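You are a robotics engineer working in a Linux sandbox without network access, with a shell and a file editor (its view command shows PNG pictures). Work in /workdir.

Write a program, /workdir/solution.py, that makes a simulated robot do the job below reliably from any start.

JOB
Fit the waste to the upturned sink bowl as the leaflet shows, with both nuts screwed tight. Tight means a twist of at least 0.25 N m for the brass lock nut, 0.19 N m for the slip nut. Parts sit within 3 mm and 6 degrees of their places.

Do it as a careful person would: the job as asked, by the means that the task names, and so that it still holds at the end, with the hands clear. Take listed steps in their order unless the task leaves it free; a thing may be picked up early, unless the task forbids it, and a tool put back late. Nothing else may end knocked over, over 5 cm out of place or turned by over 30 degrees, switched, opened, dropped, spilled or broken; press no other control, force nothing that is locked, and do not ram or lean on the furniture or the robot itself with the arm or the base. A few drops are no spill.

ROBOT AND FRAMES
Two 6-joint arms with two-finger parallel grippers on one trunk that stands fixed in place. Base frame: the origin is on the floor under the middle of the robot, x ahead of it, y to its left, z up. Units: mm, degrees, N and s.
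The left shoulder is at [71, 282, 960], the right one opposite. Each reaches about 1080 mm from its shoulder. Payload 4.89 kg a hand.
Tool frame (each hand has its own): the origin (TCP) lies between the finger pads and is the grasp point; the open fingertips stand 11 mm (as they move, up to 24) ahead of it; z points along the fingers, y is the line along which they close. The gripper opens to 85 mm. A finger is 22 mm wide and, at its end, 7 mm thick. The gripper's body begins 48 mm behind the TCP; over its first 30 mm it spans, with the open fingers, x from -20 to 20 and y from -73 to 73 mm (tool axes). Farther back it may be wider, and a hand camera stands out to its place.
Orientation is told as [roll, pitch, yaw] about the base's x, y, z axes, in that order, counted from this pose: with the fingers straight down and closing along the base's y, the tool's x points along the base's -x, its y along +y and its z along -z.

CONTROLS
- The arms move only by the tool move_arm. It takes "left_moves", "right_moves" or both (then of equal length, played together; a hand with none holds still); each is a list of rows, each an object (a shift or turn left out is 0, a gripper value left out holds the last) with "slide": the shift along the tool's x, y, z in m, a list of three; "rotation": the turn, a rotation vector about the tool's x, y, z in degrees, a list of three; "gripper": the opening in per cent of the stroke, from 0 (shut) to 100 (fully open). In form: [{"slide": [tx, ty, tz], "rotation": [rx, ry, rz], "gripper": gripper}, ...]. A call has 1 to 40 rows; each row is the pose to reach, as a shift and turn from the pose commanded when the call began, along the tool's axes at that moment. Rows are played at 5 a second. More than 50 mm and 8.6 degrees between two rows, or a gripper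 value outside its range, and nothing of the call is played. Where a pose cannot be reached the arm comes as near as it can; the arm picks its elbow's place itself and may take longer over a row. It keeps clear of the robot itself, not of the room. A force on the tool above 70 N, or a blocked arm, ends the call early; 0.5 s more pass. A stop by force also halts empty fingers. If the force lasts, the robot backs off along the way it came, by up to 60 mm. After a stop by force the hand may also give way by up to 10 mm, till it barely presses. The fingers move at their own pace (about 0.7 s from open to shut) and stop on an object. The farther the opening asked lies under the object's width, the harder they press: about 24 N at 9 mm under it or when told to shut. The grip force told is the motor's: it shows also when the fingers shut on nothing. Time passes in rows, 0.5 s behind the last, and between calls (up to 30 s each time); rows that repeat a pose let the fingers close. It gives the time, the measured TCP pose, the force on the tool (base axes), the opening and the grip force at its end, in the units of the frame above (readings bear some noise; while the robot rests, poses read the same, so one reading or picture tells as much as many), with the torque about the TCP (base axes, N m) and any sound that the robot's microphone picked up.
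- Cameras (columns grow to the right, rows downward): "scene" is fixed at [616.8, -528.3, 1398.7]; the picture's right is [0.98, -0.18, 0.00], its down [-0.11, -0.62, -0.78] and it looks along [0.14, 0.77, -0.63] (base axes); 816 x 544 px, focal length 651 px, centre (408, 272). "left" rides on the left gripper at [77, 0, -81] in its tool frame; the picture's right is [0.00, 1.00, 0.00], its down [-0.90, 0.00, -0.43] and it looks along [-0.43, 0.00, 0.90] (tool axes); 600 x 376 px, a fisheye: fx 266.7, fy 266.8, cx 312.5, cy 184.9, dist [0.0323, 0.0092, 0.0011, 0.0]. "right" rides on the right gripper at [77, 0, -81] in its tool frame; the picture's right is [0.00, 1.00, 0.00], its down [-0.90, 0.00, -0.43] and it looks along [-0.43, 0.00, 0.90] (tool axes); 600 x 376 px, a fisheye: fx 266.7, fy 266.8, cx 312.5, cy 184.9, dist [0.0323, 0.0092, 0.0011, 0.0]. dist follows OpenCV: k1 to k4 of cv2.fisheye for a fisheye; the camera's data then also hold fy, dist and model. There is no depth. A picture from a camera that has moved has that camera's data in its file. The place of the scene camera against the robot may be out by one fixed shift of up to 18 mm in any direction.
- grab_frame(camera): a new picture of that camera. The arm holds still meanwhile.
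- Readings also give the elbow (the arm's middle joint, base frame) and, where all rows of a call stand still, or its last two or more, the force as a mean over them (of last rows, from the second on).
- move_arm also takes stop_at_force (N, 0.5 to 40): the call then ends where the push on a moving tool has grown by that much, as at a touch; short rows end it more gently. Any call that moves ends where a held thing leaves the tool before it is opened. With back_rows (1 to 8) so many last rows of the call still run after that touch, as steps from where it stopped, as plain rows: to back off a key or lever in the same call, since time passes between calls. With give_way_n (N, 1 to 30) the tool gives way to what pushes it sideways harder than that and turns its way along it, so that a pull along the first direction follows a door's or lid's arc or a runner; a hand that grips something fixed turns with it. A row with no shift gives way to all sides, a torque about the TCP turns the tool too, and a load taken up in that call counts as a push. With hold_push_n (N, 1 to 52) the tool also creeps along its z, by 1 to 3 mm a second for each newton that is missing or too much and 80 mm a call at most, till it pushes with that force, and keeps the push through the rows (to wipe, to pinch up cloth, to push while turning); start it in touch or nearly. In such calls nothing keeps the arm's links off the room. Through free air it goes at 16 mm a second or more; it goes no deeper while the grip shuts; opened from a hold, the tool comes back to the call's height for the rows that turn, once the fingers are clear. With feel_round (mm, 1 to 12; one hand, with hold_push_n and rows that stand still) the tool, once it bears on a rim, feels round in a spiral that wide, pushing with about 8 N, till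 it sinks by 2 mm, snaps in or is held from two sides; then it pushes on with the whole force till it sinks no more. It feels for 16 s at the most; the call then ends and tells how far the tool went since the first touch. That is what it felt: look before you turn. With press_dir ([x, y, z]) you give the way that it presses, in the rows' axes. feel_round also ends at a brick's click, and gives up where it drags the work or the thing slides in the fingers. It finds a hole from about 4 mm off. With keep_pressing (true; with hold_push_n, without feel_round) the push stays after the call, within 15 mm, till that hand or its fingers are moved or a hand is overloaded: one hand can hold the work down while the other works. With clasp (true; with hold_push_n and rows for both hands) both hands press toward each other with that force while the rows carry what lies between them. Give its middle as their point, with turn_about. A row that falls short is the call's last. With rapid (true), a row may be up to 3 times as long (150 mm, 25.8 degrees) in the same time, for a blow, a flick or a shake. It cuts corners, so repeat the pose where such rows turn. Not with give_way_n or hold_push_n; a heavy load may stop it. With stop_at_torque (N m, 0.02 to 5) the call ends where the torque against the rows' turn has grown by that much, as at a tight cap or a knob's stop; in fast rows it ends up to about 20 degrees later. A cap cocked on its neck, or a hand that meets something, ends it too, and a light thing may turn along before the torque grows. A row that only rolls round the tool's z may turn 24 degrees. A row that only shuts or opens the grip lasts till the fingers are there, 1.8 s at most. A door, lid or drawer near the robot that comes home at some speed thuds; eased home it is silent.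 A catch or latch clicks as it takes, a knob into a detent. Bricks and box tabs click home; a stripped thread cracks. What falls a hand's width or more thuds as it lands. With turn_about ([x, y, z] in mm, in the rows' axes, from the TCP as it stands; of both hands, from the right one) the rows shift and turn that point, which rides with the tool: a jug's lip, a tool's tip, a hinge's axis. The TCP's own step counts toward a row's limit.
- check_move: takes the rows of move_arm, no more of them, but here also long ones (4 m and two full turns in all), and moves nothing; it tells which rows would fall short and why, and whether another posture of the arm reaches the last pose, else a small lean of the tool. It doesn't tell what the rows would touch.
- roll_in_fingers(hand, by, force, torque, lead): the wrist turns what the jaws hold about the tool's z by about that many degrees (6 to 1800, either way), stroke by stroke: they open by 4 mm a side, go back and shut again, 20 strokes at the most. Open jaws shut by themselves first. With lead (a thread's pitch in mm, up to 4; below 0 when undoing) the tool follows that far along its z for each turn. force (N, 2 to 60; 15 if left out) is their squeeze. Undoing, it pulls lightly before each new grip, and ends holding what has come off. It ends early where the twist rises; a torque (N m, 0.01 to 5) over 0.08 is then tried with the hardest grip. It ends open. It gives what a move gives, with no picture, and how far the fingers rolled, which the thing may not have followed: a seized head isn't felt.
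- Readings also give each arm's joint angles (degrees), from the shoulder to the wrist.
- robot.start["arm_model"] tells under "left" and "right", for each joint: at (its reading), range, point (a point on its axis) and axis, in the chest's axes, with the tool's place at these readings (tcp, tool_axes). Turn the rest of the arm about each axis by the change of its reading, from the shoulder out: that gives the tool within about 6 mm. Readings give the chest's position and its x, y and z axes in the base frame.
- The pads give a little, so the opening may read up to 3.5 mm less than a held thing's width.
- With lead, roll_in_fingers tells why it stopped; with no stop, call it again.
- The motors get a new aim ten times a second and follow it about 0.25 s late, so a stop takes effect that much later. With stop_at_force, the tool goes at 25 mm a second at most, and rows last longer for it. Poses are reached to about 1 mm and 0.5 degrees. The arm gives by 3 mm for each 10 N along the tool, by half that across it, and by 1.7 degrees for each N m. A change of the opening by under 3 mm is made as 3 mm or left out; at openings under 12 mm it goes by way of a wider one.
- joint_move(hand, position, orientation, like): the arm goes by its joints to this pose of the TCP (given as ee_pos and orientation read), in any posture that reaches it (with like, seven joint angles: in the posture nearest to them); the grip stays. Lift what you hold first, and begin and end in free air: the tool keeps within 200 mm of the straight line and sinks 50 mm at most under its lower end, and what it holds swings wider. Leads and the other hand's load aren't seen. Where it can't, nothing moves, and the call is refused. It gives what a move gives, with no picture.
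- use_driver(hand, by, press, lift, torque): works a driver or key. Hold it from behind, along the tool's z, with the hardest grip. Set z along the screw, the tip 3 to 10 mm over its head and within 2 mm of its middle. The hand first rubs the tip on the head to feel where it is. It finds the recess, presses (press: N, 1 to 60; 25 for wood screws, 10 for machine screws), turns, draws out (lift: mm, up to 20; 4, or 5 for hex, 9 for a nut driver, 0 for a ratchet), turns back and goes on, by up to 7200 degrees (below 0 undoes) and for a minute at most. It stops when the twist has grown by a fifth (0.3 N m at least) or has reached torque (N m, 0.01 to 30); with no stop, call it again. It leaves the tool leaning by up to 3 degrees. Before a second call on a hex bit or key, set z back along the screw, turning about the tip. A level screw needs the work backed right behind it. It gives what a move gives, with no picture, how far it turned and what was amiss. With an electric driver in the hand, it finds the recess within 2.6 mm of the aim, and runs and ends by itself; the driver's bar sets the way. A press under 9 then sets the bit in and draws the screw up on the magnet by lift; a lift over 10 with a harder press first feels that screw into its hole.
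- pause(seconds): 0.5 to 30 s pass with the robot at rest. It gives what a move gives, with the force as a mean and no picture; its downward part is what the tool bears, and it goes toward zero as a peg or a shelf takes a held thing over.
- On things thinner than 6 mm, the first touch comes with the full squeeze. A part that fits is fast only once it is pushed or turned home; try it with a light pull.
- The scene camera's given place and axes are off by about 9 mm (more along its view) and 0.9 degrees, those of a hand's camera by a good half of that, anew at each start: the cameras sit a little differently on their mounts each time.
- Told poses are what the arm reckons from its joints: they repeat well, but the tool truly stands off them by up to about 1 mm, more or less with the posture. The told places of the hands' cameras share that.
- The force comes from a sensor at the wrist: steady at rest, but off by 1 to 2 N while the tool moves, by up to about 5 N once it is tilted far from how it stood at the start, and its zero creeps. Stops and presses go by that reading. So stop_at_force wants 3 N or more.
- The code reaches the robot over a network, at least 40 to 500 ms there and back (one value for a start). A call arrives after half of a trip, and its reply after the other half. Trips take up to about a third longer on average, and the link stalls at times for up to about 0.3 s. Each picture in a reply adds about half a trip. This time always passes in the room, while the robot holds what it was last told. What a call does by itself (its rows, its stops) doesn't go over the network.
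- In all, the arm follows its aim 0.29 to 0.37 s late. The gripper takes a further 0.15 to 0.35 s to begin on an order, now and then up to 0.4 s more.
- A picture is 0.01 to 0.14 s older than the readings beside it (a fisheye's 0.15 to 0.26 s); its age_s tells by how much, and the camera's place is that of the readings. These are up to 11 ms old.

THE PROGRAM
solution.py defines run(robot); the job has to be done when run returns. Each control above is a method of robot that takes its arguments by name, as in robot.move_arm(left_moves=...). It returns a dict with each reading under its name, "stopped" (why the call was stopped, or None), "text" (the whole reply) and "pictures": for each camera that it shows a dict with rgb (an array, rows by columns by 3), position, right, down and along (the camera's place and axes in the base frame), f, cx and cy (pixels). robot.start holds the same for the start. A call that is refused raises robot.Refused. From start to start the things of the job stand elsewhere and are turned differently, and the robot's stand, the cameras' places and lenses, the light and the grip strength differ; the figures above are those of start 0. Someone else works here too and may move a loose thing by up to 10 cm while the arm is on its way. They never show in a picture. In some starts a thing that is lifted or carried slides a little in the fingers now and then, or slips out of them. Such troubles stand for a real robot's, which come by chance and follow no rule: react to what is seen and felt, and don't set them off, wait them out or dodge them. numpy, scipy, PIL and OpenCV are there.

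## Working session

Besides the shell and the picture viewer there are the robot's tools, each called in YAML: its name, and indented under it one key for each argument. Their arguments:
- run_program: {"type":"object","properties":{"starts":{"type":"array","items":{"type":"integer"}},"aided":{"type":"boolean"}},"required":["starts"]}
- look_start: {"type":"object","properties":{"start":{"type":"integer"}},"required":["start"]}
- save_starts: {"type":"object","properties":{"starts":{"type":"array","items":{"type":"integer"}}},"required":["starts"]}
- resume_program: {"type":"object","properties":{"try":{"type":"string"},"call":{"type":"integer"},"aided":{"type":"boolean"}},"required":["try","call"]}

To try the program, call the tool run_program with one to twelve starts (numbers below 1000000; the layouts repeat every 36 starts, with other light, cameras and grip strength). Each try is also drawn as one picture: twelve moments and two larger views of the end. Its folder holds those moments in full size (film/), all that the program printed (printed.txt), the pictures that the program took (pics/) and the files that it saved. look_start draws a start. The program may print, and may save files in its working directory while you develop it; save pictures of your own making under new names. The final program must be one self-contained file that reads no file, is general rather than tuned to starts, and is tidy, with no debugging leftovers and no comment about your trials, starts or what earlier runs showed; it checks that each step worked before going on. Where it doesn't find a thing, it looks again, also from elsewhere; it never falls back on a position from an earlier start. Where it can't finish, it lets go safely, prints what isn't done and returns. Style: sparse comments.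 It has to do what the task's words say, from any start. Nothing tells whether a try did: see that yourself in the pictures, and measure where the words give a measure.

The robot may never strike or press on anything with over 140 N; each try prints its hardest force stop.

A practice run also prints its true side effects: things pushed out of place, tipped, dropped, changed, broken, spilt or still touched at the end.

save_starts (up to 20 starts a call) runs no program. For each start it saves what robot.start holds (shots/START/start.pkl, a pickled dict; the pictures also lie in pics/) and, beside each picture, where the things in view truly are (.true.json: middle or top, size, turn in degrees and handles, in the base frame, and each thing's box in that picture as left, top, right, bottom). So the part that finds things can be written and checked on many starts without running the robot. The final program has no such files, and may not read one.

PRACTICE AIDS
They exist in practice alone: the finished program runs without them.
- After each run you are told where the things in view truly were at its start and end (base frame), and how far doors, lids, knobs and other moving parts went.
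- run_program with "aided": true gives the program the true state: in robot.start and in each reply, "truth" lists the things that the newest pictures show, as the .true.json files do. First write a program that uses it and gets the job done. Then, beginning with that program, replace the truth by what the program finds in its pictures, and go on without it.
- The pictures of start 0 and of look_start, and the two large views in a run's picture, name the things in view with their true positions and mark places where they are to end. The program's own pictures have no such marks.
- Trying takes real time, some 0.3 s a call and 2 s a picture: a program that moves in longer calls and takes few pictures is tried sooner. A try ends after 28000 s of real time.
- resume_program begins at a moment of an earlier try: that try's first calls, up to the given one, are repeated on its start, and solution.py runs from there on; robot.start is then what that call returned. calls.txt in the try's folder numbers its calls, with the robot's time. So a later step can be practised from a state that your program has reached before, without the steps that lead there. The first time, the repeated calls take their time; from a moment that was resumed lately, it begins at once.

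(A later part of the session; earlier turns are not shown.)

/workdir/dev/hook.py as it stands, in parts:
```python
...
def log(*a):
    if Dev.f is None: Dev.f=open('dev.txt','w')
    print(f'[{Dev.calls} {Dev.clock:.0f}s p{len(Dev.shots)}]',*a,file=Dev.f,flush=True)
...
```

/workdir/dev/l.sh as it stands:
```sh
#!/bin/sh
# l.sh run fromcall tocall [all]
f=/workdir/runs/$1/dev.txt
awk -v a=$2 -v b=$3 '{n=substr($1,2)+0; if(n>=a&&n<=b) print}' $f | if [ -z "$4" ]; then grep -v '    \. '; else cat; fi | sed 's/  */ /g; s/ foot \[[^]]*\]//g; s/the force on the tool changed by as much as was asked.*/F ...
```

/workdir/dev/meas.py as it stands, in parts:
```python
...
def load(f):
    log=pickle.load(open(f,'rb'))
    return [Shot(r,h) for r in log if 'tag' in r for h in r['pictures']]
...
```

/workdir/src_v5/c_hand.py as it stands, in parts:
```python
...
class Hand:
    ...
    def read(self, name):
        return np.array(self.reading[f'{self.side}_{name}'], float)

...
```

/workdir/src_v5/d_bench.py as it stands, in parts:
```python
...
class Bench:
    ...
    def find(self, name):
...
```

run_program:
  starts: [130,131,132,133,134,135]

```text
start 130: the program ran to its end; ended at 802 s after 321 calls; force stops 0; side effects: none; picture: runs/034_start130/film.png
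truly, at the start (base frame, mm): rubber seal middle [725.0, 60.0, 767.0], turned -104.0 degrees; fibre ring middle [865.0, 26.0, 766.0], turned -104.0 degrees; pressure cup middle [750.0, -390.0, 771.0], turned -103.0 degrees; flanged washer middle [606.0, -175.0, 759.0], turned 160.0 degrees; tail pipe middle [785.0, -536.0, 782.0], turned -97.0 degrees; brass lock nut middle [588.0, -326.0, 754.0], turned 91.0 degrees; slip nut middle [657.0, -472.0, 758.0], turned 59.0 degrees; chamber gasket middle [592.0, -586.0, 767.0], turned -104.0 degrees; gasket board middle [665.0, -604.0, 757.0], turned -104.0 degrees; splash guard middle [743.0, -623.0, 776.0], turned -104.0 degrees; grind ring middle [705.0, -763.0, 766.0], turned -104.0 degrees; knurled hub nut middle [478.0, -800.0, 760.0], turned -104.0 degrees; steel turntable middle [572.0, -823.0, 759.0], turned -104.0 degrees; ring board middle [795.0, 43.0, 757.0], turned -104.0 degrees; upturned sink bowl middle [755.0, -199.0, 820.0], turned -104.0 degrees
truly, at the end (base frame, mm): rubber seal middle [754.0, -198.0, 815.0], turned -79.0 degrees; fibre ring middle [753.0, -198.0, 818.0], turned -81.0 degrees; pressure cup middle [753.0, -197.0, 841.0], turned -88.0 degrees; flanged washer middle [753.0, -197.0, 893.0], turned 164.0 degrees; tail pipe middle [753.0, -198.0, 926.0], turned -78.0 degrees; brass lock nut middle [753.0, -198.0, 867.0], turned 69.0 degrees; slip nut middle [753.0, -198.0, 891.0], turned 82.0 degrees; chamber gasket middle [592.0, -586.0, 767.0], turned -104.0 degrees

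start 131: the program ran to its end; ended at 928 s after 366 calls; force stops 0; side effects: none; picture: runs/034_start131/film.png
truly, at the start (base frame, mm): rubber seal middle [699.0, 274.0, 750.0], turned -94.0 degrees; fibre ring middle [843.0, 263.0, 749.0], turned -94.0 degrees; pressure cup middle [913.0, -112.0, 754.0], turned -84.0 degrees; flanged washer middle [802.0, -93.0, 742.0], turned -79.0 degrees; tail pipe middle [866.0, -217.0, 765.0], turned -174.0 degrees; brass lock nut middle [733.0, -124.0, 737.0], turned -171.0 degrees; slip nut middle [762.0, -224.0, 741.0], turned -134.0 degrees; chamber gasket middle [812.0, -360.0, 750.0], turned -82.0 degrees; ring board middle [771.0, 269.0, 740.0], turned -94.0 degrees; gasket board middle [887.0, -350.0, 740.0], turned -82.0 degrees; splash guard middle [966.0, -339.0, 759.0], turned -82.0 degrees; upturned sink bowl middle [820.0, 60.0, 803.0], turned -82.0 degrees
truly, at the end (base frame, mm): rubber seal middle [821.0, 61.0, 798.0], turned -110.0 degrees; fibre ring middle [822.0, 60.0, 801.0], turned -110.0 degrees; pressure cup middle [821.0, 61.0, 824.0], turned -72.0 degrees; tail pipe middle [821.0, 61.0, 909.0], turned -153.0 degrees; brass lock nut middle [821.0, 61.0, 850.0], turned 158.0 degrees; slip nut middle [821.0, 61.0, 874.0], turned -76.0 degrees
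Trying again: the part slipped out of the fingers.
Trying again: the part slipped out of the fingers.

start 132: the program ran to its end; ended at 909 s after 385 calls; force stops 0; side effects: none; picture: runs/034_start132/film.png
truly, at the start (base frame, mm): rubber seal middle [720.0, 196.0, 753.0], turned -97.0 degrees; fibre ring middle [863.0, 180.0, 752.0], turned -97.0 degrees; pressure cup middle [919.0, -329.0, 756.0], turned -97.0 degrees; flanged washer middle [634.0, -20.0, 744.0], turned 70.0 degrees; tail pipe middle [716.0, -289.0, 767.0], turned -143.0 degrees; brass lock nut middle [680.0, -189.0, 740.0], turned -89.0 degrees; slip nut middle [636.0, -268.0, 743.0], turned -129.0 degrees; ring board middle [791.0, 188.0, 743.0], turned -97.0 degrees; chamber gasket middle [680.0, -431.0, 753.0], turned -96.0 degrees; gasket board middle [755.0, -439.0, 743.0], turned -96.0 degrees; splash guard middle [834.0, -447.0, 762.0], turned -96.0 degrees; upturned sink bowl middle [788.0, -25.0, 806.0], turned -96.0 degrees; knurled hub nut middle [596.0, -658.0, 746.0], turned -96.0 degrees; grind ring middle [816.0, -591.0, 752.0], turned -96.0 degrees; steel turntable middle [693.0, -668.0, 744.0], turned -96.0 degrees
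truly, at the end (base frame, mm): rubber seal middle [790.0, -25.0, 801.0], turned -113.0 degrees; fibre ring middle [790.0, -24.0, 804.0], turned -118.0 degrees; pressure cup middle [790.0, -24.0, 826.0], turned -80.0 degrees; flanged washer middle [790.0, -24.0, 878.0], turned 67.0 degrees; tail pipe middle [790.0, -24.0, 912.0], turned -122.0 degrees; brass lock nut middle [790.0, -25.0, 853.0], turned -88.0 degrees; slip nut middle [790.0, -25.0, 877.0], turned -118.0 degrees

start 133: the program ran to its end; ended at 3113 s after 1315 calls; force stops 0; side effects: none; picture: runs/034_start133/film.png
truly, at the start (base frame, mm): rubber seal middle [749.0, 214.0, 764.0], turned -85.0 degrees; fibre ring middle [892.0, 227.0, 763.0], turned -85.0 degrees; pressure cup middle [961.0, -248.0, 768.0], turned -89.0 degrees; flanged washer middle [972.0, -140.0, 756.0], turned 88.0 degrees; tail pipe middle [824.0, -297.0, 779.0], turned 15.0 degrees; brass lock nut middle [745.0, -191.0, 751.0], turned -94.0 degrees; slip nut middle [743.0, -305.0, 755.0], turned 117.0 degrees; chamber gasket middle [832.0, -417.0, 764.0], turned -85.0 degrees; knurled hub nut middle [792.0, -657.0, 757.0], turned -85.0 degrees; gasket board middle [907.0, -411.0, 754.0], turned -85.0 degrees; ring board middle [820.0, 220.0, 754.0], turned -85.0 degrees
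truly, at the end (base frame, mm): rubber seal middle [864.0, -1.0, 812.0], turned -148.0 degrees; fibre ring middle [863.0, -2.0, 815.0], turned -146.0 degrees; pressure cup middle [864.0, -1.0, 838.0], turned -72.0 degrees; tail pipe middle [864.0, 0.0, 923.0], turned -14.0 degrees; brass lock nut middle [863.0, -1.0, 864.0], turned -81.0 degrees; slip nut middle [863.0, 0.0, 888.0], turned 132.0 degrees
Trying again: the slip nut does not get tight.
Trying again: the slip nut does not get tight.
Trying again: the slip nut does not get tight.
Trying again: the slip nut does not get tight.
Stopped because the slip nut does not get tight. Not fitted: slip nut.

start 134: the program ran to its end; ended at 983 s after 396 calls; force stops 0; side effects: none; picture: runs/034_start134/film.png
truly, at the start (base frame, mm): rubber seal middle [636.0, 400.0, 748.0], turned -80.0 degrees; fibre ring middle [778.0, 424.0, 747.0], turned -80.0 degrees; pressure cup middle [902.0, -28.0, 752.0], turned -64.0 degrees; flanged washer middle [790.0, 4.0, 740.0], turned -76.0 degrees; tail pipe middle [780.0, -90.0, 763.0], turned -56.0 degrees; brass lock nut middle [724.0, -23.0, 735.0], turned -76.0 degrees; slip nut middle [708.0, -121.0, 739.0], turned 70.0 degrees; ring board middle [707.0, 412.0, 738.0], turned -80.0 degrees; upturned sink bowl middle [775.0, 175.0, 801.0], turned -76.0 degrees; chamber gasket middle [813.0, -243.0, 748.0], turned -76.0 degrees; sink waste leaflet middle [1016.0, 236.0, 863.0], turned -76.0 degrees; gasket board middle [886.0, -225.0, 738.0], turned -76.0 degrees
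truly, at the end (base frame, mm): rubber seal middle [778.0, 115.0, 796.0], turned -57.0 degrees; fibre ring middle [778.0, 117.0, 799.0], turned -111.0 degrees; pressure cup middle [777.0, 116.0, 822.0], turned -58.0 degrees; tail pipe middle [778.0, 116.0, 907.0], turned -44.0 degrees; brass lock nut middle [778.0, 116.0, 848.0], turned -133.0 degrees; slip nut middle [778.0, 116.0, 872.0], turned 93.0 degrees
Trying again: the bowl has moved.
Trying again: the part slipped out of the fingers.
Trying again: no hand can get at the flanged washer.

start 135: the program ran to its end; ended at 758 s after 314 calls; force stops 0; side effects: none; picture: runs/034_start135/film.png
truly, at the start (base frame, mm): rubber seal middle [777.0, 304.0, 766.0], turned -93.0 degrees; fibre ring middle [921.0, 297.0, 765.0], turned -93.0 degrees; pressure cup middle [944.0, -136.0, 769.0], turned -75.0 degrees; flanged washer middle [714.0, 169.0, 757.0], turned -10.0 degrees; tail pipe middle [832.0, -48.0, 780.0], turned -153.0 degrees; brass lock nut middle [822.0, -147.0, 753.0], turned 33.0 degrees; slip nut middle [723.0, -91.0, 756.0], turned 24.0 degrees; chamber gasket middle [812.0, -313.0, 766.0], turned -89.0 degrees; gasket board middle [887.0, -311.0, 756.0], turned -89.0 degrees; knurled hub nut middle [758.0, -550.0, 759.0], turned -89.0 degrees; splash guard middle [967.0, -309.0, 775.0], turned -89.0 degrees; ring board middle [849.0, 300.0, 756.0], turned -93.0 degrees; steel turntable middle [855.0, -547.0, 757.0], turned -89.0 degrees; grind ring middle [968.0, -454.0, 765.0], turned -89.0 degrees; upturned sink bowl middle [867.0, 103.0, 819.0], turned -89.0 degrees
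truly, at the end (base frame, mm): rubber seal middle [868.0, 103.0, 814.0], turned -105.0 degrees; fibre ring middle [866.0, 103.0, 816.0], turned -105.0 degrees; pressure cup middle [867.0, 103.0, 839.0], turned -63.0 degrees; tail pipe middle [867.0, 103.0, 925.0], turned -144.0 degrees; brass lock nut middle [867.0, 103.0, 865.0], turned 40.0 degrees; slip nut middle [867.0, 103.0, 889.0], turned 42.0 degrees
```

```bash
cd /workdir; python dev/sum.py 034 | cut -c1-300; n=$(grep -n "> screw \['slip" runs/034_start133/dev.txt | head -1 | cut -d: -f1); sed -n "$((n-2)),$((n+75))p" runs/034_start133/dev.txt | sed 's/  */ /g' | cut -c1-150 | awk 'NR<8 || NR>34'
```

```text
130 [36, 152, 41, 46, 235, 41, 47, 204] miss1 press1 held8 find1 tight2 [0.43, 0.33]  877 cpu 53 MB 316
131 [37, 176, 105, 99, 202, 41, 62, 206] slip2 miss1 press1 held6 find2 tight2 [0.51, 0.37]  957 cpu 68 MB 322
132 [35, 281, 63, 44, 180, 38, 81, 187] miss1 press5 held7 find2 tight2 [0.42, 0.33]  915 cpu 61 MB 328
133 [36, 178, 38, 62, 245, 57, 58, 2439] press1 held7 find1 tight1 [0.45]  4904 cpu 53 MB 321
134 [36, 306, 43, 63, 190, 89, 62, 194] slip1 press2 held7 find2 tight2 [0.65, 0.63]  990 cpu 68 MB 324
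135 [35, 165, 38, 59, 198, 41, 41, 181] press1 held7 tight2 [0.47, 0.3]  828 cpu 45 MB 282
[319 728s p67] < locate_bowl sink bowl q0.56 foot [861.94 2.42 747.22] tilt 0.0
[319 728s p67] < inspect slip nut q0.53 foot [860.57 3.56 885.71] tilt 0.1 0s
[319 728s p67] > screw ['slip nut']
[320 732s p67] . l 13 [859.8, 2.2, 984.2] [0.2, -9.2, -0.3] F [-0.14, 0.14, 0.91] T [-0.02, 0.03, 0.03] w 67.2 g 0.1 
[321 736s p67] . l 16 {'stop_at_force': 5} [860.4, 2.0, 914.5] [0.2, -9.2, -0.3] F [-0.1, 0.06, 0.94] T [0.0, 0.02, 0.05] w 67.2 g 0.0 
[322 737s p67] . l 3 [860.2, 2.2, 915.2] [0.2, -9.1, -0.3] F [-0.18, 0.23, 1.82] T [0.01, 0.07, 0.04] w 49.2 g 20.9 
[323 740s p67] . l 10 {'stop_at_torque': 0.15} [860.3, 3.7, 915.1] [0.1, -9.1, -60.4] F [-0.8, -0.9, 5.0] T [0.06, 0.06, 0.04] w 49.2 g 21.0 
[351 808s p67] . l 10 {'stop_at_torque': 0.15} [861.1, 3.9, 914.6] [0.1, -9.1, -60.2] F [-1.2, -0.6, 3.3] T [0.06, -0.03, 0.02] w 50.7 g 22.9 
[352 810s p67] . l 3 [860.9, 3.9, 913.6] [0.1, -9.1, -60.2] F [-0.24, -0.31, 1.11] T [0.04, -0.02, 0.04] w 66.9 g 0.1 
[353 813s p67] . l 10 [860.0, 2.1, 914.4] [0.2, -9.1, -0.4] F [-0.57, 0.13, 0.44] T [0.01, -0.08, 0.03] w 66.9 g 0.0 
[354 815s p67] . l 3 [860.0, 2.1, 914.6] [0.2, -9.1, -0.5] F [-0.74, -0.05, 0.56] T [0.02, -0.09, 0.02] w 50.7 g 24.5 
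[355 818s p67] . l 10 {'stop_at_torque': 0.15} [860.9, 3.5, 914.8] [0.1, -8.9, -60.4] F [-1.1, 0.3, 2.8] T [0.05, -0.03, 0.03] w 50.7 g 24.0 
[356 819s p67] . l 3 [861.1, 3.6, 913.6] [0.1, -8.9, -60.4] F [-0.49, 0.17, 1.22] T [0.01, -0.02, 0.02] w 67.5 g 0.0 
[357 822s p67] . l 10 [860.4, 2.2, 914.6] [0.2, -9.0, -0.4] F [-0.27, 0.45, 0.38] T [-0.07, 0.01, 0.01] w 67.5 g 0.0 
[358 824s p67] . l 3 [860.3, 2.4, 915.1] [0.2, -9.0, -0.4] F [-0.35, 0.56, 1.11] T [-0.06, 0.03, 0.01] w 50.1 g 20.3 
[359 827s p67] . l 10 {'stop_at_torque': 0.15} [861.2, 3.5, 914.9] [0.1, -8.8, -60.6] F [-1.8, 0.2, 5.0] T [0.07, 0.1, 0.06] w 49.5 g 20.1 
[360 829s p67] . l 3 [861.2, 3.6, 915.0] [0.1, -8.8, -60.6] F [-0.02, 0.04, 0.45] T [0.03, 0.03, 0.03] w 67.5 g 0.1 
[361 832s p67] . l 10 [860.4, 2.0, 914.3] [-0.2, -9.0, -0.3] F [0.07, 0.15, 0.55] T [0.0, 0.08, 0.04] w 67.5 g 0.0 
[362 834s p67] . l 3 [860.0, 2.1, 915.1] [-0.2, -9.0, -0.3] F [0.06, 0.29, 1.6] T [0.0, 0.15, 0.03] w 49.5 g 20.3 
[363 838s p67] . l 10 {'stop_at_torque': 0.15} [860.9, 3.6, 915.0] [0.1, -9.0, -60.2] F [-0.4, -0.3, 4.9] T [0.01, 0.03, 0.03] w 49.2 g 24.7 
[364 840s p67] . l 3 [861.0, 3.7, 915.1] [0.1, -9.0, -60.1] F [-0.01, 0.03, 0.79] T [0.02, 0.01, 0.02] w 67.5 g 0.0 
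[365 843s p67] . l 10 [860.3, 1.3, 914.8] [0.2, -8.9, -0.6] F [0.0, 0.43, 0.61] T [-0.03, 0.04, 0.04] w 67.5 g 0.2 
[366 844s p67] . l 3 [860.3, 2.1, 914.9] [0.2, -8.9, -0.5] F [0.02, 0.28, 1.06] T [-0.05, 0.05, 0.03] w 49.5 g 20.3 
[367 847s p67] . l 10 {'stop_at_torque': 0.15} [861.2, 3.5, 915.1] [0.2, -8.9, -60.4] F [-0.9, -1.2, 4.0] T [0.09, 0.0, 0.05] w 49.2 g 19.7 
[368 849s p67] . l 3 [861.2, 3.5, 913.0] [0.2, -8.9, -60.5] F [-0.3, -0.29, 1.33] T [0.01, -0.05, 0.03] w 67.5 g 0.0 
[369 852s p67] . l 10 [860.5, 1.9, 915.0] [0.3, -9.0, -0.2] F [-0.16, -0.12, 0.33] T [0.08, 0.01, 0.03] w 67.5 g 0.0 
[370 854s p67] . l 3 [860.5, 1.9, 915.3] [0.2, -8.9, -0.2] F [-0.29, -0.31, 0.58] T [0.0, 0.05, 0.03] w 49.5 g 19.7 
[371 857s p67] . l 10 {'stop_at_torque': 0.15} [860.7, 3.4, 915.1] [0.2, -9.1, -60.4] F [-0.7, -1.1, 4.8] T [0.04, 0.04, 0.04] w 49.5 g 19.3 
[372 859s p67] . l 3 [860.7, 3.7, 915.2] [0.2, -9.1, -60.4] F [-0.08, -0.27, 0.74] T [0.05, 0.01, 0.02] w 67.5 g 0.1 
[373 862s p67] . l 10 [860.1, 1.4, 914.7] [-0.2, -9.1, -0.4] F [-0.17, 0.03, 0.55] T [0.04, 0.07, 0.01] w 67.5 g 0.0 
[374 863s p67] . l 3 [860.0, 1.4, 914.9] [-0.2, -9.1, -0.4] F [-0.14, -0.11, 1.03] T [0.0, 0.06, 0.01] w 50.7 g 22.3 
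[375 866s p67] . l 10 {'stop_at_torque': 0.15} [860.9, 3.4, 914.5] [0.2, -9.0, -60.4] F [-1.7, -0.3, 2.8] T [0.07, -0.1, 0.06] w 50.7 g 22.5 
[376 868s p67] . l 3 [861.3, 3.5, 913.7] [0.2, -9.0, -60.4] F [-0.65, -0.01, 1.26] T [0.03, -0.01, 0.04] w 66.9 g 0.0 
[377 871s p67] . l 10 [860.6, 1.6, 914.4] [-0.2, -9.0, -0.3] F [-0.36, 0.48, 0.62] T [-0.06, 0.0, 0.03] w 66.9 g 0.0 
[378 873s p67] . l 3 [860.5, 2.0, 915.0] [-0.1, -8.9, -0.4] F [-0.34, 0.49, 2.12] T [-0.06, -0.02, 0.03] w 49.2 g 24.6 
[379 876s p67] . l 10 {'stop_at_torque': 0.15} [861.2, 3.2, 915.0] [0.1, -8.9, -60.4] F [-1.4, 0.0, 4.6] T [0.01, 0.01, 0.05] w 49.5 g 24.0 
[380 878s p67] . l 3 [861.3, 3.3, 915.0] [0.1, -8.9, -60.4] F [-0.47, 0.28, 0.62] T [-0.04, -0.07, 0.02] w 67.5 g 0.0 
[381 881s p67] . l 10 [860.8, 1.8, 915.0] [-0.1, -9.0, -0.3] F [-0.14, 0.54, 0.48] T [-0.04, 0.02, 0.03] w 67.5 g 0.0 
[382 883s p67] . l 3 [860.7, 1.8, 915.3] [-0.1, -9.0, -0.3] F [-0.24, 0.58, 0.84] T [-0.05, 0.04, 0.02] w 49.2 g 19.5 
[383 887s p67] . l 10 {'stop_at_torque': 0.15} [861.5, 2.7, 915.0] [0.1, -8.9, -60.2] F [-3.2, 0.3, 4.4] T [0.06, 0.04, 0.07] w 49.2 g 19.8 
[384 889s p67] . l 3 [861.5, 2.8, 915.1] [0.1, -8.9, -60.2] F [-0.55, -0.06, 0.57] T [0.02, -0.07, 0.04] w 67.5 g 0.0 
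[385 892s p67] . l 10 [860.8, 1.5, 914.5] [0.2, -9.0, -0.5] F [-0.32, 0.18, 0.67] T [-0.02, -0.04, 0.02] w 67.5 g 0.1 
[386 894s p67] . l 3 [860.7, 1.8, 914.8] [0.3, -9.0, -0.5] F [-0.56, 0.55, 1.08] T [0.02, 0.01, 0.04] w 50.4 g 21.5 
[387 896s p67] . l 10 {'stop_at_torque': 0.15} [861.5, 3.1, 914.7] [0.0, -8.9, -60.3] F [-0.4, -0.6, 3.3] T [-0.05, 0.05, 0.05] w 50.4 g 21.4 
[388 898s p67] . l 3 [861.6, 3.3, 913.5] [0.0, -8.9, -60.3] F [0.08, -0.32, 1.44] T [0.06, 0.02, 0.03] w 67.2 g 0.0 
[389 901s p67] . l 10 [860.4, 2.0, 914.8] [-0.2, -9.1, -0.5] F [-0.45, 0.05, 0.9] T [0.04, -0.04, 0.03] w 67.2 g 0.1 
[390 903s p67] . l 3 [860.4, 2.0, 915.0] [-0.2, -9.0, 0.0] F [-0.35, 0.22, 1.21] T [-0.03, 0.05, 0.03] w 50.4 g 22.3 
[391 905s p67] . l 10 {'stop_at_torque': 0.15} [861.4, 2.8, 915.3] [0.0, -8.9, -60.4] F [-1.3, -0.6, 4.5] T [0.04, 0.01, 0.06] w 49.2 g 20.3 
[392 908s p67] . l 3 [861.4, 2.9, 915.3] [0.0, -8.9, -60.3] F [-0.3, 0.19, 0.7] T [-0.01, -0.06, 0.04] w 67.5 g 0.0 
[393 910s p67] . l 10 [860.8, 1.5, 914.8] [-0.2, -9.2, -0.2] F [-0.3, 0.35, 0.65] T [-0.01, -0.04, 0.02] w 67.5 g 0.1 
[394 912s p67] . l 3 [860.7, 1.6, 915.2] [-0.1, -9.2, -0.3] F [-0.46, 0.58, 1.27] T [-0.06, -0.03, 0.01] w 49.2 g 20.4 
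```

View /workdir/runs/034_start133/film.png

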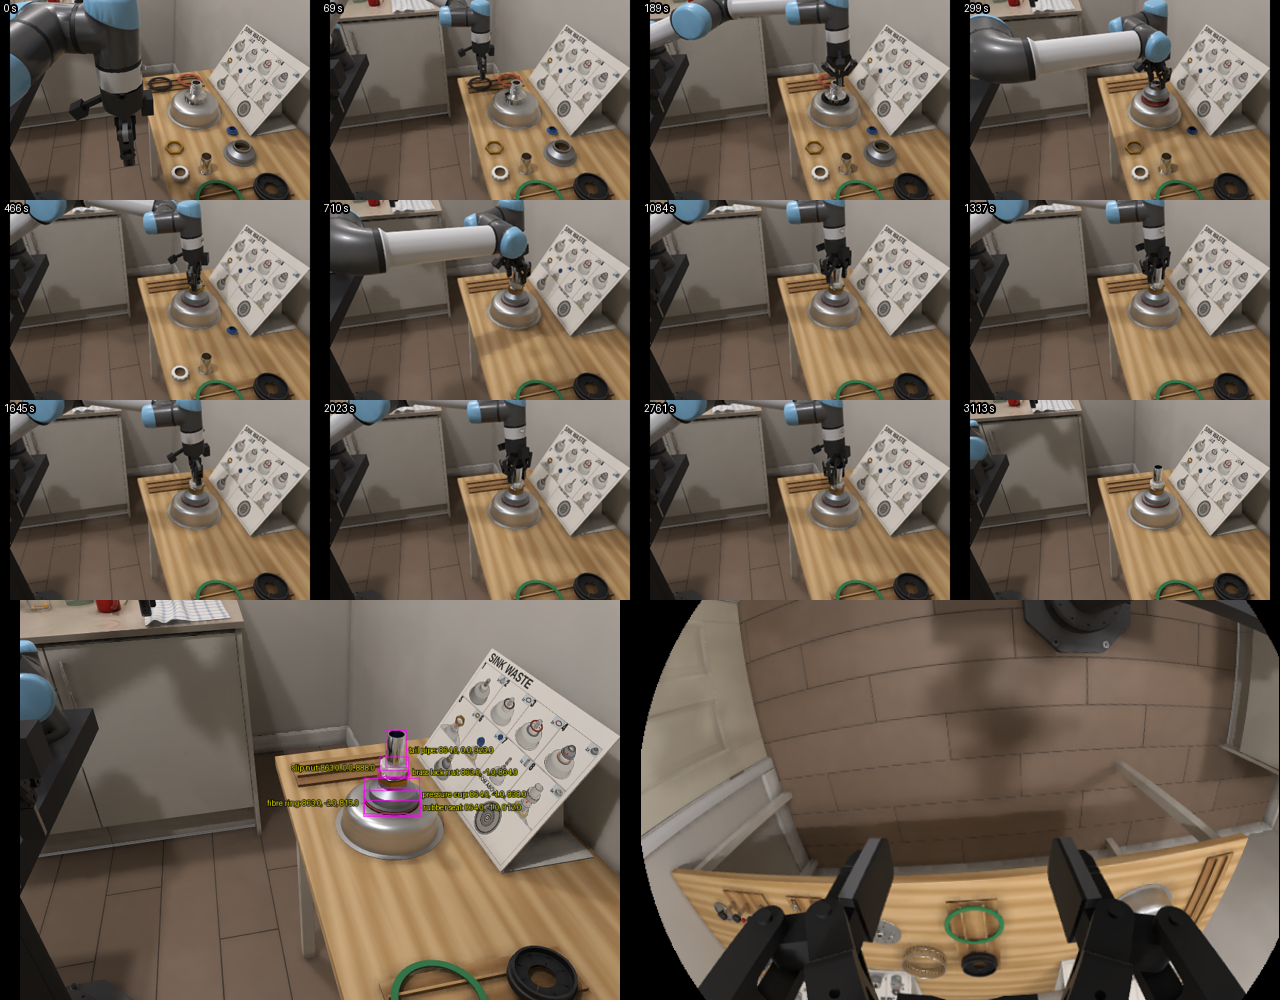

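```bash
cd /workdir && cat > dev/t24.py <<'E'
# slip nut strokes: lean, TCP height over seen level, widths and forces of the last strokes
import re,glob,sys,numpy as np
for pre in sys.argv[1:]:
  for d in sorted(glob.glob(f'/workdir/runs/{pre}*')):
    txt=open(d+'/dev.txt').read()
    i=txt.find("> screw ['slip")
    if i<0: continue
    lv=float(re.findall(r'locate_bowl sink bowl q\S+ foot \[([^\]]*)\]',txt[:i])[-1].split()[2])
    seg=txt[i:txt.find('< screw',i)]
    R=re.findall(r"stop_at_torque': 0.15\} \[[^,]*,[^,]*, ([^\]]*)\] \[[^,]*, ([^,]*),.*? F \[[^,]*,[^,]*, ([^\]]*)\].* w ([\d.]+) g ([\d.]+)",seg)
    R=np.array(R,float)
    print(d[-3:],len(R),'lean %.0f z %.1f Fz %.1f'%(R[-1,1],R[-3:,0].mean()-lv,R[-3:,2].mean()),'w',R[0,3],R[-3:,3],'g',R[0,4],R[-3:,4])
E
python dev/t24.py 026 030 032 033 034; W=170 dev/l.sh 034_start134 0 140 | grep -v note | head -50
```

```text
100 9 lean 0 z 163.7 Fz 2.5 w 52.1 [52.4 52.4 52.4] g 39.6 [39.6 39.8 40.1]
101 9 lean 0 z 164.6 Fz 2.2 w 52.3 [52.3 52.3 52.3] g 25.7 [26.3 25.9 26. ]
102 9 lean -0 z 164.2 Fz 1.8 w 52.0 [52.5 52.5 52.5] g 31.1 [31.2 31.2 31.4]
103 9 lean 0 z 164.4 Fz 1.8 w 54.0 [54. 54. 54.] g 25.0 [24.8 25.  24.9]
104 9 lean 0 z 163.8 Fz 1.8 w 51.9 [52.4 52.4 52.4] g 26.3 [27.2 27.3 27.2]
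105 9 lean 0 z 164.9 Fz 2.1 w 52.4 [52.4 52.4 52.4] g 26.1 [26.1 25.7 26.1]
106 9 lean -0 z 165.0 Fz 2.5 w 52.0 [52.4 52.4 52.4] g 23.8 [23.5 23.5 23.8]
107 9 lean -0 z 163.5 Fz 2.0 w 52.4 [52.4 52.4 52.4] g 39.1 [38.4 39.3 38.3]
108 9 lean 0 z 163.3 Fz 2.0 w 52.2 [52.5 52.5 52.5] g 39.1 [38.4 39.  39.1]
109 9 lean -0 z 164.6 Fz 2.3 w 51.9 [52.3 52.3 52.3] g 27.3 [26.8 26.9 27.2]
110 9 lean 0 z 163.7 Fz 2.2 w 52.0 [52.5 52.5 52.5] g 29.8 [30.  29.8 29.8]
111 18 lean -9 z 167.3 Fz 2.5 w 52.1 [52.1 52.1 52.1] g 31.3 [31.6 31.8 32. ]
112 9 lean 0 z 164.4 Fz 3.5 w 52.1 [52.4 52.4 52.4] g 38.8 [39.  38.9 38.4]
113 9 lean 0 z 163.8 Fz 2.3 w 52.5 [52.5 52.5 52.5] g 27.2 [26.9 26.3 27. ]
114 9 lean 0 z 163.6 Fz 1.4 w 51.9 [52.3 52.3 52.3] g 33.8 [33.6 33.7 34. ]
115 9 lean -0 z 164.3 Fz 2.2 w 52.1 [52.5 52.5 52.5] g 30.1 [29.9 29.5 29.6]
116 9 lean -0 z 164.1 Fz 1.6 w 52.0 [52.5 52.5 52.5] g 29.5 [29.  29.7 29.9]
117 9 lean -0 z 164.9 Fz 2.1 w 52.1 [52.4 52.4 52.4] g 28.5 [28.9 28.2 28.7]
118 9 lean 0 z 164.1 Fz 2.7 w 52.4 [52.4 52.4 52.4] g 33.1 [32.7 32.8 33.1]
119 9 lean 0 z 163.2 Fz 1.1 w 51.9 [51.9 51.9 52.5] g 33.4 [33.2 33.7 33.6]
120 9 lean 0 z 164.6 Fz 2.5 w 52.4 [52.4 52.4 52.4] g 25.8 [25.9 26.  25.9]
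121 9 lean 0 z 164.1 Fz 1.5 w 52.0 [52.4 52.4 52.4] g 43.5 [43.5 44.1 43.2]
122 9 lean 0 z 163.9 Fz 2.0 w 52.1 [52.1 52.1 52.1] g 40.4 [40.8 40.4 40.6]
123 9 lean 0 z 164.2 Fz 1.8 w 51.9 [52.3 52.3 52.3] g 21.7 [21.1 21.9 21. ]
124 9 lean -0 z 164.1 Fz 1.5 w 52.0 [52.4 52.4 52.4] g 36.7 [36.7 36.4 36.8]
125 9 lean -0 z 164.0 Fz 2.9 w 52.0 [52.4 52.4 52.4] g 23.9 [24.2 24.2 23.3]
126 9 lean -0 z 163.8 Fz 2.1 w 52.0 [52.  52.4 52.4] g 21.6 [20.8 21.7 21.3]
127 9 lean 0 z 163.9 Fz 1.6 w 51.8 [52.6 52.6 52.6] g 33.0 [33.  33.  32.7]
128 18 lean -9 z 167.0 Fz 2.1 w 52.1 [52.4 52.1 52.1] g 44.7 [44.9 45.2 44.2]
129 9 lean -0 z 164.0 Fz 2.3 w 52.1 [52.5 52.5 52.5] g 33.9 [33.5 33.4 33.8]
130 9 lean 0 z 164.4 Fz 1.9 w 52.5 [52.5 52.5 52.5] g 25.4 [25.8 25.7 26.6]
131 9 lean -0 z 164.1 Fz 1.7 w 52.2 [52.5 52.5 52.5] g 36.8 [37.7 36.9 36.4]
132 9 lean 0 z 164.7 Fz 2.2 w 52.4 [52.4 52.4 52.4] g 34.2 [35.1 34.7 35.4]
133 48 lean -9 z 167.9 Fz 3.8 w 49.2 [49.2 50.4 49.2] g 21.0 [19.1 21.6 19.4]
134 9 lean -0 z 164.0 Fz 1.7 w 51.9 [52.4 52.4 52.4] g 40.7 [40.8 40.7 41.1]
135 9 lean 0 z 163.9 Fz 2.7 w 52.0 [52.5 52.5 52.5] g 35.5 [36.1 36.  35.6]
[0 0s p0] > survey []
[0 0s p0] > find_bowl []
[0 0s p2] < spot_bowl sink bowl q0.94 tilt 0.0 3s
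[0 0s p2] < find_bowl sink bowl q0.94 tilt 0.0 3s
[7 17s p5] < spot_bowl sink bowl q0.94 tilt 0.0 1s
[14 36s p8] < spot_bowl sink bowl q0.92 tilt 0.0 1s
[14 36s p8] > discover []
[14 36s p8] leaflet [-150. 0. 0.] 14.0
[14 36s p8] green gasket q0.95 tilt 0.0
[14 36s p8] lock nut q0.91 tilt 0.0
[14 36s p8] slip nut q0.90 tilt 0.0
[14 36s p8] fibre ring q0.89 tilt 0.0
[14 36s p8] pressure cup q0.89 tilt 0.0
[14 36s p8] rubber seal q0.80 tilt 0.0
[14 36s p8] tail pipe q0.81 tilt 0.0
[14 36s p8] flanged washer q0.79 tilt 0.0
[14 36s p8] splash guard q0.66 tilt 0.0
[14 36s p8] > fit ['rubber seal']
[14 36s p8] < choose_grasp left pose [637. 450. 768. 0. 0. -0.] lean 0 stop None 0.1s
[18 66s p10] < locate_bowl sink bowl q0.81 tilt 0.0
[18 66s p10] > pick ['rubber seal']
[27 81s p13] < pick True
[27 81s p13] > place ['rubber seal']
[29 88s p14] < check_held SETBACK the bowl has moved
[29 88s p14] < place SETBACK the bowl has moved
[29 88s p14] > set_down ['rubber seal']
[31 94s p14] < set_down SETBACK the part slipped out of the fingers
[40 109s p18] < spot_bowl sink bowl q0.89 tilt 0.0 1s
[44 117s p20] < locate_bowl sink bowl q0.78 tilt 0.0
[44 117s p20] > find ['rubber seal']
[50 129s p23] > discover []
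[50 129s p23] > identify ['rubber seal']
[54 138s p25] < identify rubber seal q0.83 tilt 12.4 8s
[54 138s p25] < find rubber seal q0.83 tilt 12.4 10s
[54 138s p25] < choose_grasp left pose [656. 352. 764. -0. 6. -94.] lean 6 stop None 0.2s
[59 155s p27] < locate_bowl sink bowl q0.79 tilt 0.0
[59 155s p27] > pick ['rubber seal']
[68 171s p30] < pick True
[68 171s p30] > place ['rubber seal']
[70 178s p31] held rubber seal q0.81 tilt 0.5 in tool [-0.01 48.48 22.2 ]
[79 195s p33] < locate_bowl sink bowl q0.85 tilt 0.0
[79 195s p33] < inspect rubber seal q0.84 tilt 4.6 2s
[79 195s p33] > press_ring ['rubber seal']
[111 298s p35] < locate_bowl sink bowl q0.94 tilt 0.0
[111 298s p35] < inspect rubber seal q0.95 tilt 2.8 2s
[111 298s p35] > press_ring ['rubber seal']
[125 342s p37] < locate_bowl sink bowl q0.92 tilt 0.0
[125 342s p37] < inspect rubber seal q0.91 tilt 1.2 2s
[125 342s p37] > fit ['fibre ring']
[125 342s p37] < choose_grasp left pose [779. 475. 767. 0. 0. -0.] lean 0 stop None 0.2s
```

```bash
cd /workdir && awk '{n=substr($1,2)+0; if(n>=15&&n<=31) print}' runs/034_start134/dev.txt | sed 's/  */ /g' | cut -c1-150 | grep -v "note rubber"; grep -n -B12 -A14 "no hand can" runs/034_start134/dev.txt | grep -v '    \. ' | sed 's/  */ /g' | cut -c1-170; python - <<'E'
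import pickle,cv2,numpy as np
d=pickle.load(open('runs/034_start134/log.pkl','rb'))
L=d['log']
idx=[9,10,12,13]
ims=[cv2.imdecode(L[i]['pic']['rgb'],1)[...,::-1] for i in idx]
cv2.imwrite('v/p134.png',np.vstack([np.hstack(ims[i:i+2]) for i in (0,2)]))
E
```

```text
[15 62s p8] . l 11 [776.7, 174.8, 944.6] [0.0, -18.0, -54.0] F [0.1, -0.05, -0.05] T [0.05, -0.04, 0.02] w 85.1 g 0.1 
[17 66s p9] . l 13 [776.8, 176.3, 944.3] [-0.1, -18.1, 16.3] F [-0.57, -0.19, 0.16] T [0.13, -0.12, 0.02] w 85.1 g 0.1 
[18 66s p10] < locate_bowl sink bowl q0.81 foot [775.19 175.51 730.79] tilt 0.0
[18 66s p10] > pick ['rubber seal']
[19 70s p10] . l 14 [636.6, 449.8, 835.2] [-0.1, 0.0, 0.2] F [0.2, 0.17, -0.19] T [0.01, -0.01, 0.01] w 85.1 g 0.1 
[21 73s p11] . l 3 [636.7, 449.8, 835.3] [-0.1, 0.0, 0.2] F [-0.12, 0.08, 0.15] T [-0.01, -0.06, 0.02] w 27.9 g 0.0 
[22 74s p11] . l 5 [637.2, 450.2, 787.0] [-0.1, 0.0, 0.2] F [0.28, 0.1, -0.01] T [0.0, 0.0, 0.0] w 27.9 g 0.1 
[24 77s p12] . l 6 {'stop_at_force': 4} [637.0, 450.0, 767.1] [-0.1, 0.0, 0.2] F [-0.07, -0.1, 0.24] T [0.03, -0.02, 0.01] w 27.9 g 0.1 
[26 79s p13] . l 3 [637.0, 450.0, 767.2] [-0.1, 0.0, 0.2] F [-0.13, -0.13, 0.33] T [0.02, -0.08, 0.0] w 14.3 g 34.1 
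[27 81s p13] . l 5 [637.2, 449.9, 798.1] [-0.4, -0.3, 0.2] F [-0.15, -0.26, 1.14] T [-0.14, -0.12, -0.02] w 14.3 g 33.3 
[27 81s p13] < pick True
[27 81s p13] > place ['rubber seal']
[28 88s p13] . l 29 [791.8, 222.4, 915.0] [0.0, 0.0, -18.7] F [0.26, 3.02, 1.59] T [-0.06, 0.1, -0.07] w 12.8 g 22.7 
[29 88s p14] note sink bowl q0.18 foot [769.14 168.92 730.79] tilt 0.0
[29 88s p14] < check_held SETBACK the bowl has moved
[29 88s p14] < place SETBACK the bowl has moved
[29 88s p14] > set_down ['rubber seal']
[30 92s p14] . l 30 [724.6, 329.1, 870.4] [-9.4, -6.8, -9.1] F [0.2, -0.1, 0.2] T [0.04, 0.03, -0.01] w 6.8 g 0.1 stopped in row 15 (left hand): the h
[31 94s p14] . l 3 [724.5, 329.4, 870.4] [-9.4, -6.9, -9.1] F [0.33, 0.04, 0.16] T [0.0, 0.06, -0.02] w 27.9 g 0.0 
[31 94s p14] < set_down SETBACK the part slipped out of the fingers
285-[239 628s p57] < tighten True
287-[240 630s p57] < screw 113.04418440959411
291-[245 638s p59] < locate_bowl sink bowl q0.71 foot [777.77 115.93 731.33] tilt 0.0
292-[245 638s p59] < inspect lock nut q0.88 foot [777.91 115.76 844.04] tilt 0.5 0s
293-[245 638s p59] > fit ['flanged washer']
294:[245 638s p59] < choose_grasp SETBACK no hand can get at the flanged washer
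298-[250 647s p61] < locate_bowl sink bowl q0.78 foot [777.7 115.96 731.22] tilt 0.0
299-[250 647s p61] > find ['flanged washer']
304-[257 658s p64] > discover []
305-[257 658s p64] > identify ['flanged washer']
308-[261 667s p66] < identify flanged washer q0.76 foot [791.89 -6.26 731.53] tilt 0.7 2s
```

View /workdir/v/p134.png

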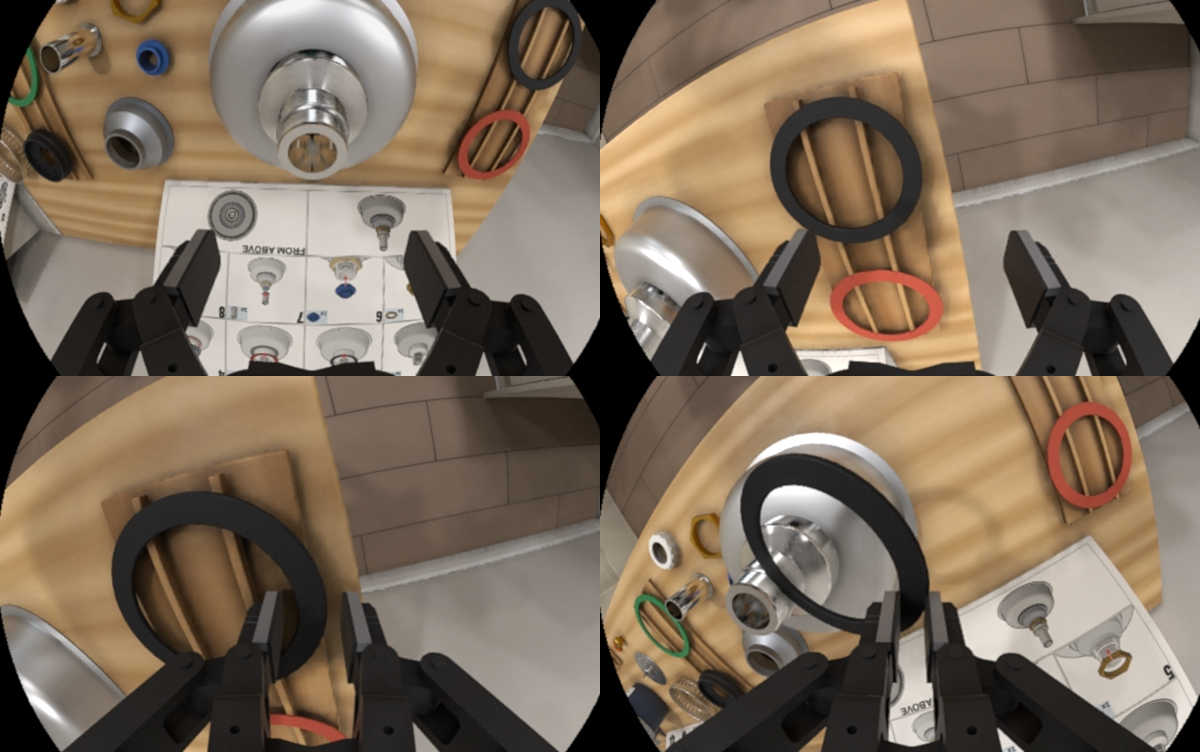

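```bash
cd /workdir; cat > solution.py <<'E'
import numpy as np
from scipy.spatial.transform import Rotation
def run(robot):
    r=robot.start
    def show(t,r): print(t,r['left_ee_pos'],r['left_orientation'],r['left_wrist_force'],r['left_ft_torque'],r['left_width'],r['left_gripper_force'])
    show('start',r)
    R=Rotation.from_euler('xyz',r['left_orientation'],degrees=True).as_matrix()*[-1,1,-1]
    def mv(dz,g):
        return robot.move_arm(left_moves=[{'slide':(R.T@[0,0,dz/1000]).tolist(),'gripper':g/.85}]*3)
    for w in (67,57):
        for k in range(8):
            r=mv(-1,w); show(w,r)
        r=mv(8,w); show('up',r)
    for k in range(5):
        mv(-1,67); show('shut',mv(0,40)); mv(0,67)
E
```

```text
(no output)
```

resume_program:
  try: "034_start133"
  call: 393

```text
start 133: the program ran to its end; ended at 961 s after 33 calls; force stops 0; side effects: none; picture: runs/035_start133/film.png
truly, at the start (base frame, mm): rubber seal middle [749.0, 214.0, 764.0], turned -85.0 degrees; fibre ring middle [892.0, 227.0, 763.0], turned -85.0 degrees; pressure cup middle [961.0, -248.0, 768.0], turned -89.0 degrees; flanged washer middle [972.0, -140.0, 756.0], turned 88.0 degrees; tail pipe middle [824.0, -297.0, 779.0], turned 15.0 degrees; brass lock nut middle [745.0, -191.0, 751.0], turned -94.0 degrees; slip nut middle [743.0, -305.0, 755.0], turned 117.0 degrees; chamber gasket middle [832.0, -417.0, 764.0], turned -85.0 degrees; knurled hub nut middle [792.0, -657.0, 757.0], turned -85.0 degrees; gasket board middle [907.0, -411.0, 754.0], turned -85.0 degrees; ring board middle [820.0, 220.0, 754.0], turned -85.0 degrees
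truly, at the end (base frame, mm): rubber seal middle [862.0, 2.0, 812.0], turned -148.0 degrees; fibre ring middle [861.0, 1.0, 815.0], turned -146.0 degrees; pressure cup middle [862.0, 2.0, 838.0], turned -72.0 degrees; tail pipe middle [862.0, 1.0, 923.0], turned -81.0 degrees; brass lock nut middle [861.0, 2.0, 864.0], turned -82.0 degrees; slip nut middle [861.0, 1.0, 888.0], turned 150.0 degrees; upturned sink bowl middle [861.0, 2.0, 817.0], turned -85.0 degrees; sink waste leaflet middle [1107.0, 44.0, 879.0], turned -85.0 degrees; ring board middle [820.0, 220.0, 754.0], turned -85.0 degrees; chamber gasket middle [832.0, -417.0, 764.0], turned -85.0 degrees; gasket board middle [907.0, -411.0, 754.0], turned -85.0 degrees; splash guard middle [987.0, -404.0, 773.0], turned -85.0 degrees
start [860.9, 1.4, 914.8] [-0.2, -9.2, -0.2] [-0.5, 0.2, 0.4] [-0.01, -0.04, 0.02] 67.5 0.1
67 [860.6, 1.4, 913.8] [-0.2, -9.2, -0.3] [-0.4, 0.3, 0.8] [-0.04, -0.02, 0.03] 67.5 0.1
67 [860.7, 1.4, 912.8] [-0.2, -9.2, -0.3] [-0.3, 0.1, 0.6] [-0.01, -0.01, 0.04] 67.5 0.1
67 [860.8, 1.4, 911.9] [-0.2, -9.2, -0.3] [-0.6, 0.0, 0.9] [0.01, -0.04, 0.04] 67.5 0.0
67 [860.9, 1.5, 911.0] [-0.2, -9.2, -0.3] [-0.4, 0.2, 1.0] [-0.02, -0.02, 0.04] 67.5 0.1
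67 [860.7, 1.4, 909.9] [-0.2, -9.2, -0.3] [-0.4, 0.1, 0.3] [0.0, -0.02, 0.05] 67.5 0.0
67 [861.0, 1.8, 909.4] [-0.2, -9.1, -0.3] [-0.5, 0.1, 1.5] [0.0, -0.03, 0.04] 67.5 0.1
67 [861.0, 1.7, 909.3] [-0.2, -9.1, -0.3] [0.0, 0.1, 4.3] [0.01, 0.06, 0.04] 67.5 0.1
67 [861.0, 1.7, 909.3] [-0.2, -9.1, -0.3] [-0.2, 0.0, 6.1] [0.02, 0.07, 0.04] 67.5 0.1
up [860.4, 1.4, 914.4] [-0.2, -9.2, -0.3] [-0.5, 0.2, 0.4] [0.0, -0.04, 0.03] 67.5 0.0
57 [860.7, 1.5, 913.3] [-0.2, -9.2, -0.3] [-0.6, 0.4, 0.3] [-0.04, -0.08, 0.03] 57.6 0.0
57 [860.7, 1.4, 912.2] [-0.2, -9.2, -0.3] [-0.3, 0.7, 0.0] [-0.09, -0.04, 0.02] 57.6 0.1
57 [860.5, 1.4, 911.3] [-0.2, -9.2, -0.3] [-0.4, 0.3, 0.5] [-0.04, -0.02, 0.03] 57.6 0.0
57 [860.7, 1.5, 910.2] [-0.2, -9.2, -0.3] [-0.5, 0.2, 1.2] [-0.02, -0.02, 0.04] 57.6 0.1
57 [859.6, 1.6, 909.3] [-0.2, -9.2, -0.3] [-0.1, 0.4, 0.5] [-0.04, 0.02, 0.04] 57.6 0.0
57 [859.6, 1.6, 909.1] [-0.2, -9.1, -0.3] [-0.1, 0.2, 2.3] [-0.03, 0.0, 0.02] 57.6 0.1
57 [859.6, 1.6, 909.0] [-0.2, -9.1, -0.3] [-0.1, 0.4, 4.5] [-0.05, 0.04, 0.02] 57.6 0.1
57 [859.9, 1.5, 909.0] [-0.2, -9.2, -0.3] [-0.2, 0.5, 6.1] [-0.02, 0.08, 0.03] 57.6 0.1
up [859.9, 1.5, 914.4] [-0.2, -9.2, -0.3] [0.0, 0.0, 0.4] [0.01, 0.0, 0.0] 57.6 0.0
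shut [860.0, 1.6, 914.2] [-0.2, -9.2, -0.3] [0.0, 1.1, 2.9] [-0.05, 0.07, 0.01] 51.6 25.0
shut [860.0, 1.6, 912.4] [-0.2, -9.2, -0.2] [-0.1, 0.4, 1.3] [-0.03, 0.03, 0.01] 51.9 24.8
shut [859.8, 1.5, 911.4] [-0.2, -9.2, -0.2] [-0.5, -0.1, 1.2] [0.02, -0.04, 0.04] 51.9 25.1
shut [860.0, 1.8, 910.6] [-0.2, -9.2, -0.2] [0.0, -0.2, 1.6] [0.02, 0.04, 0.04] 51.9 25.1
shut [859.8, 1.6, 909.7] [-0.2, -9.2, -0.2] [-0.2, 0.1, 1.0] [-0.01, 0.0, 0.04] 51.9 24.9
```

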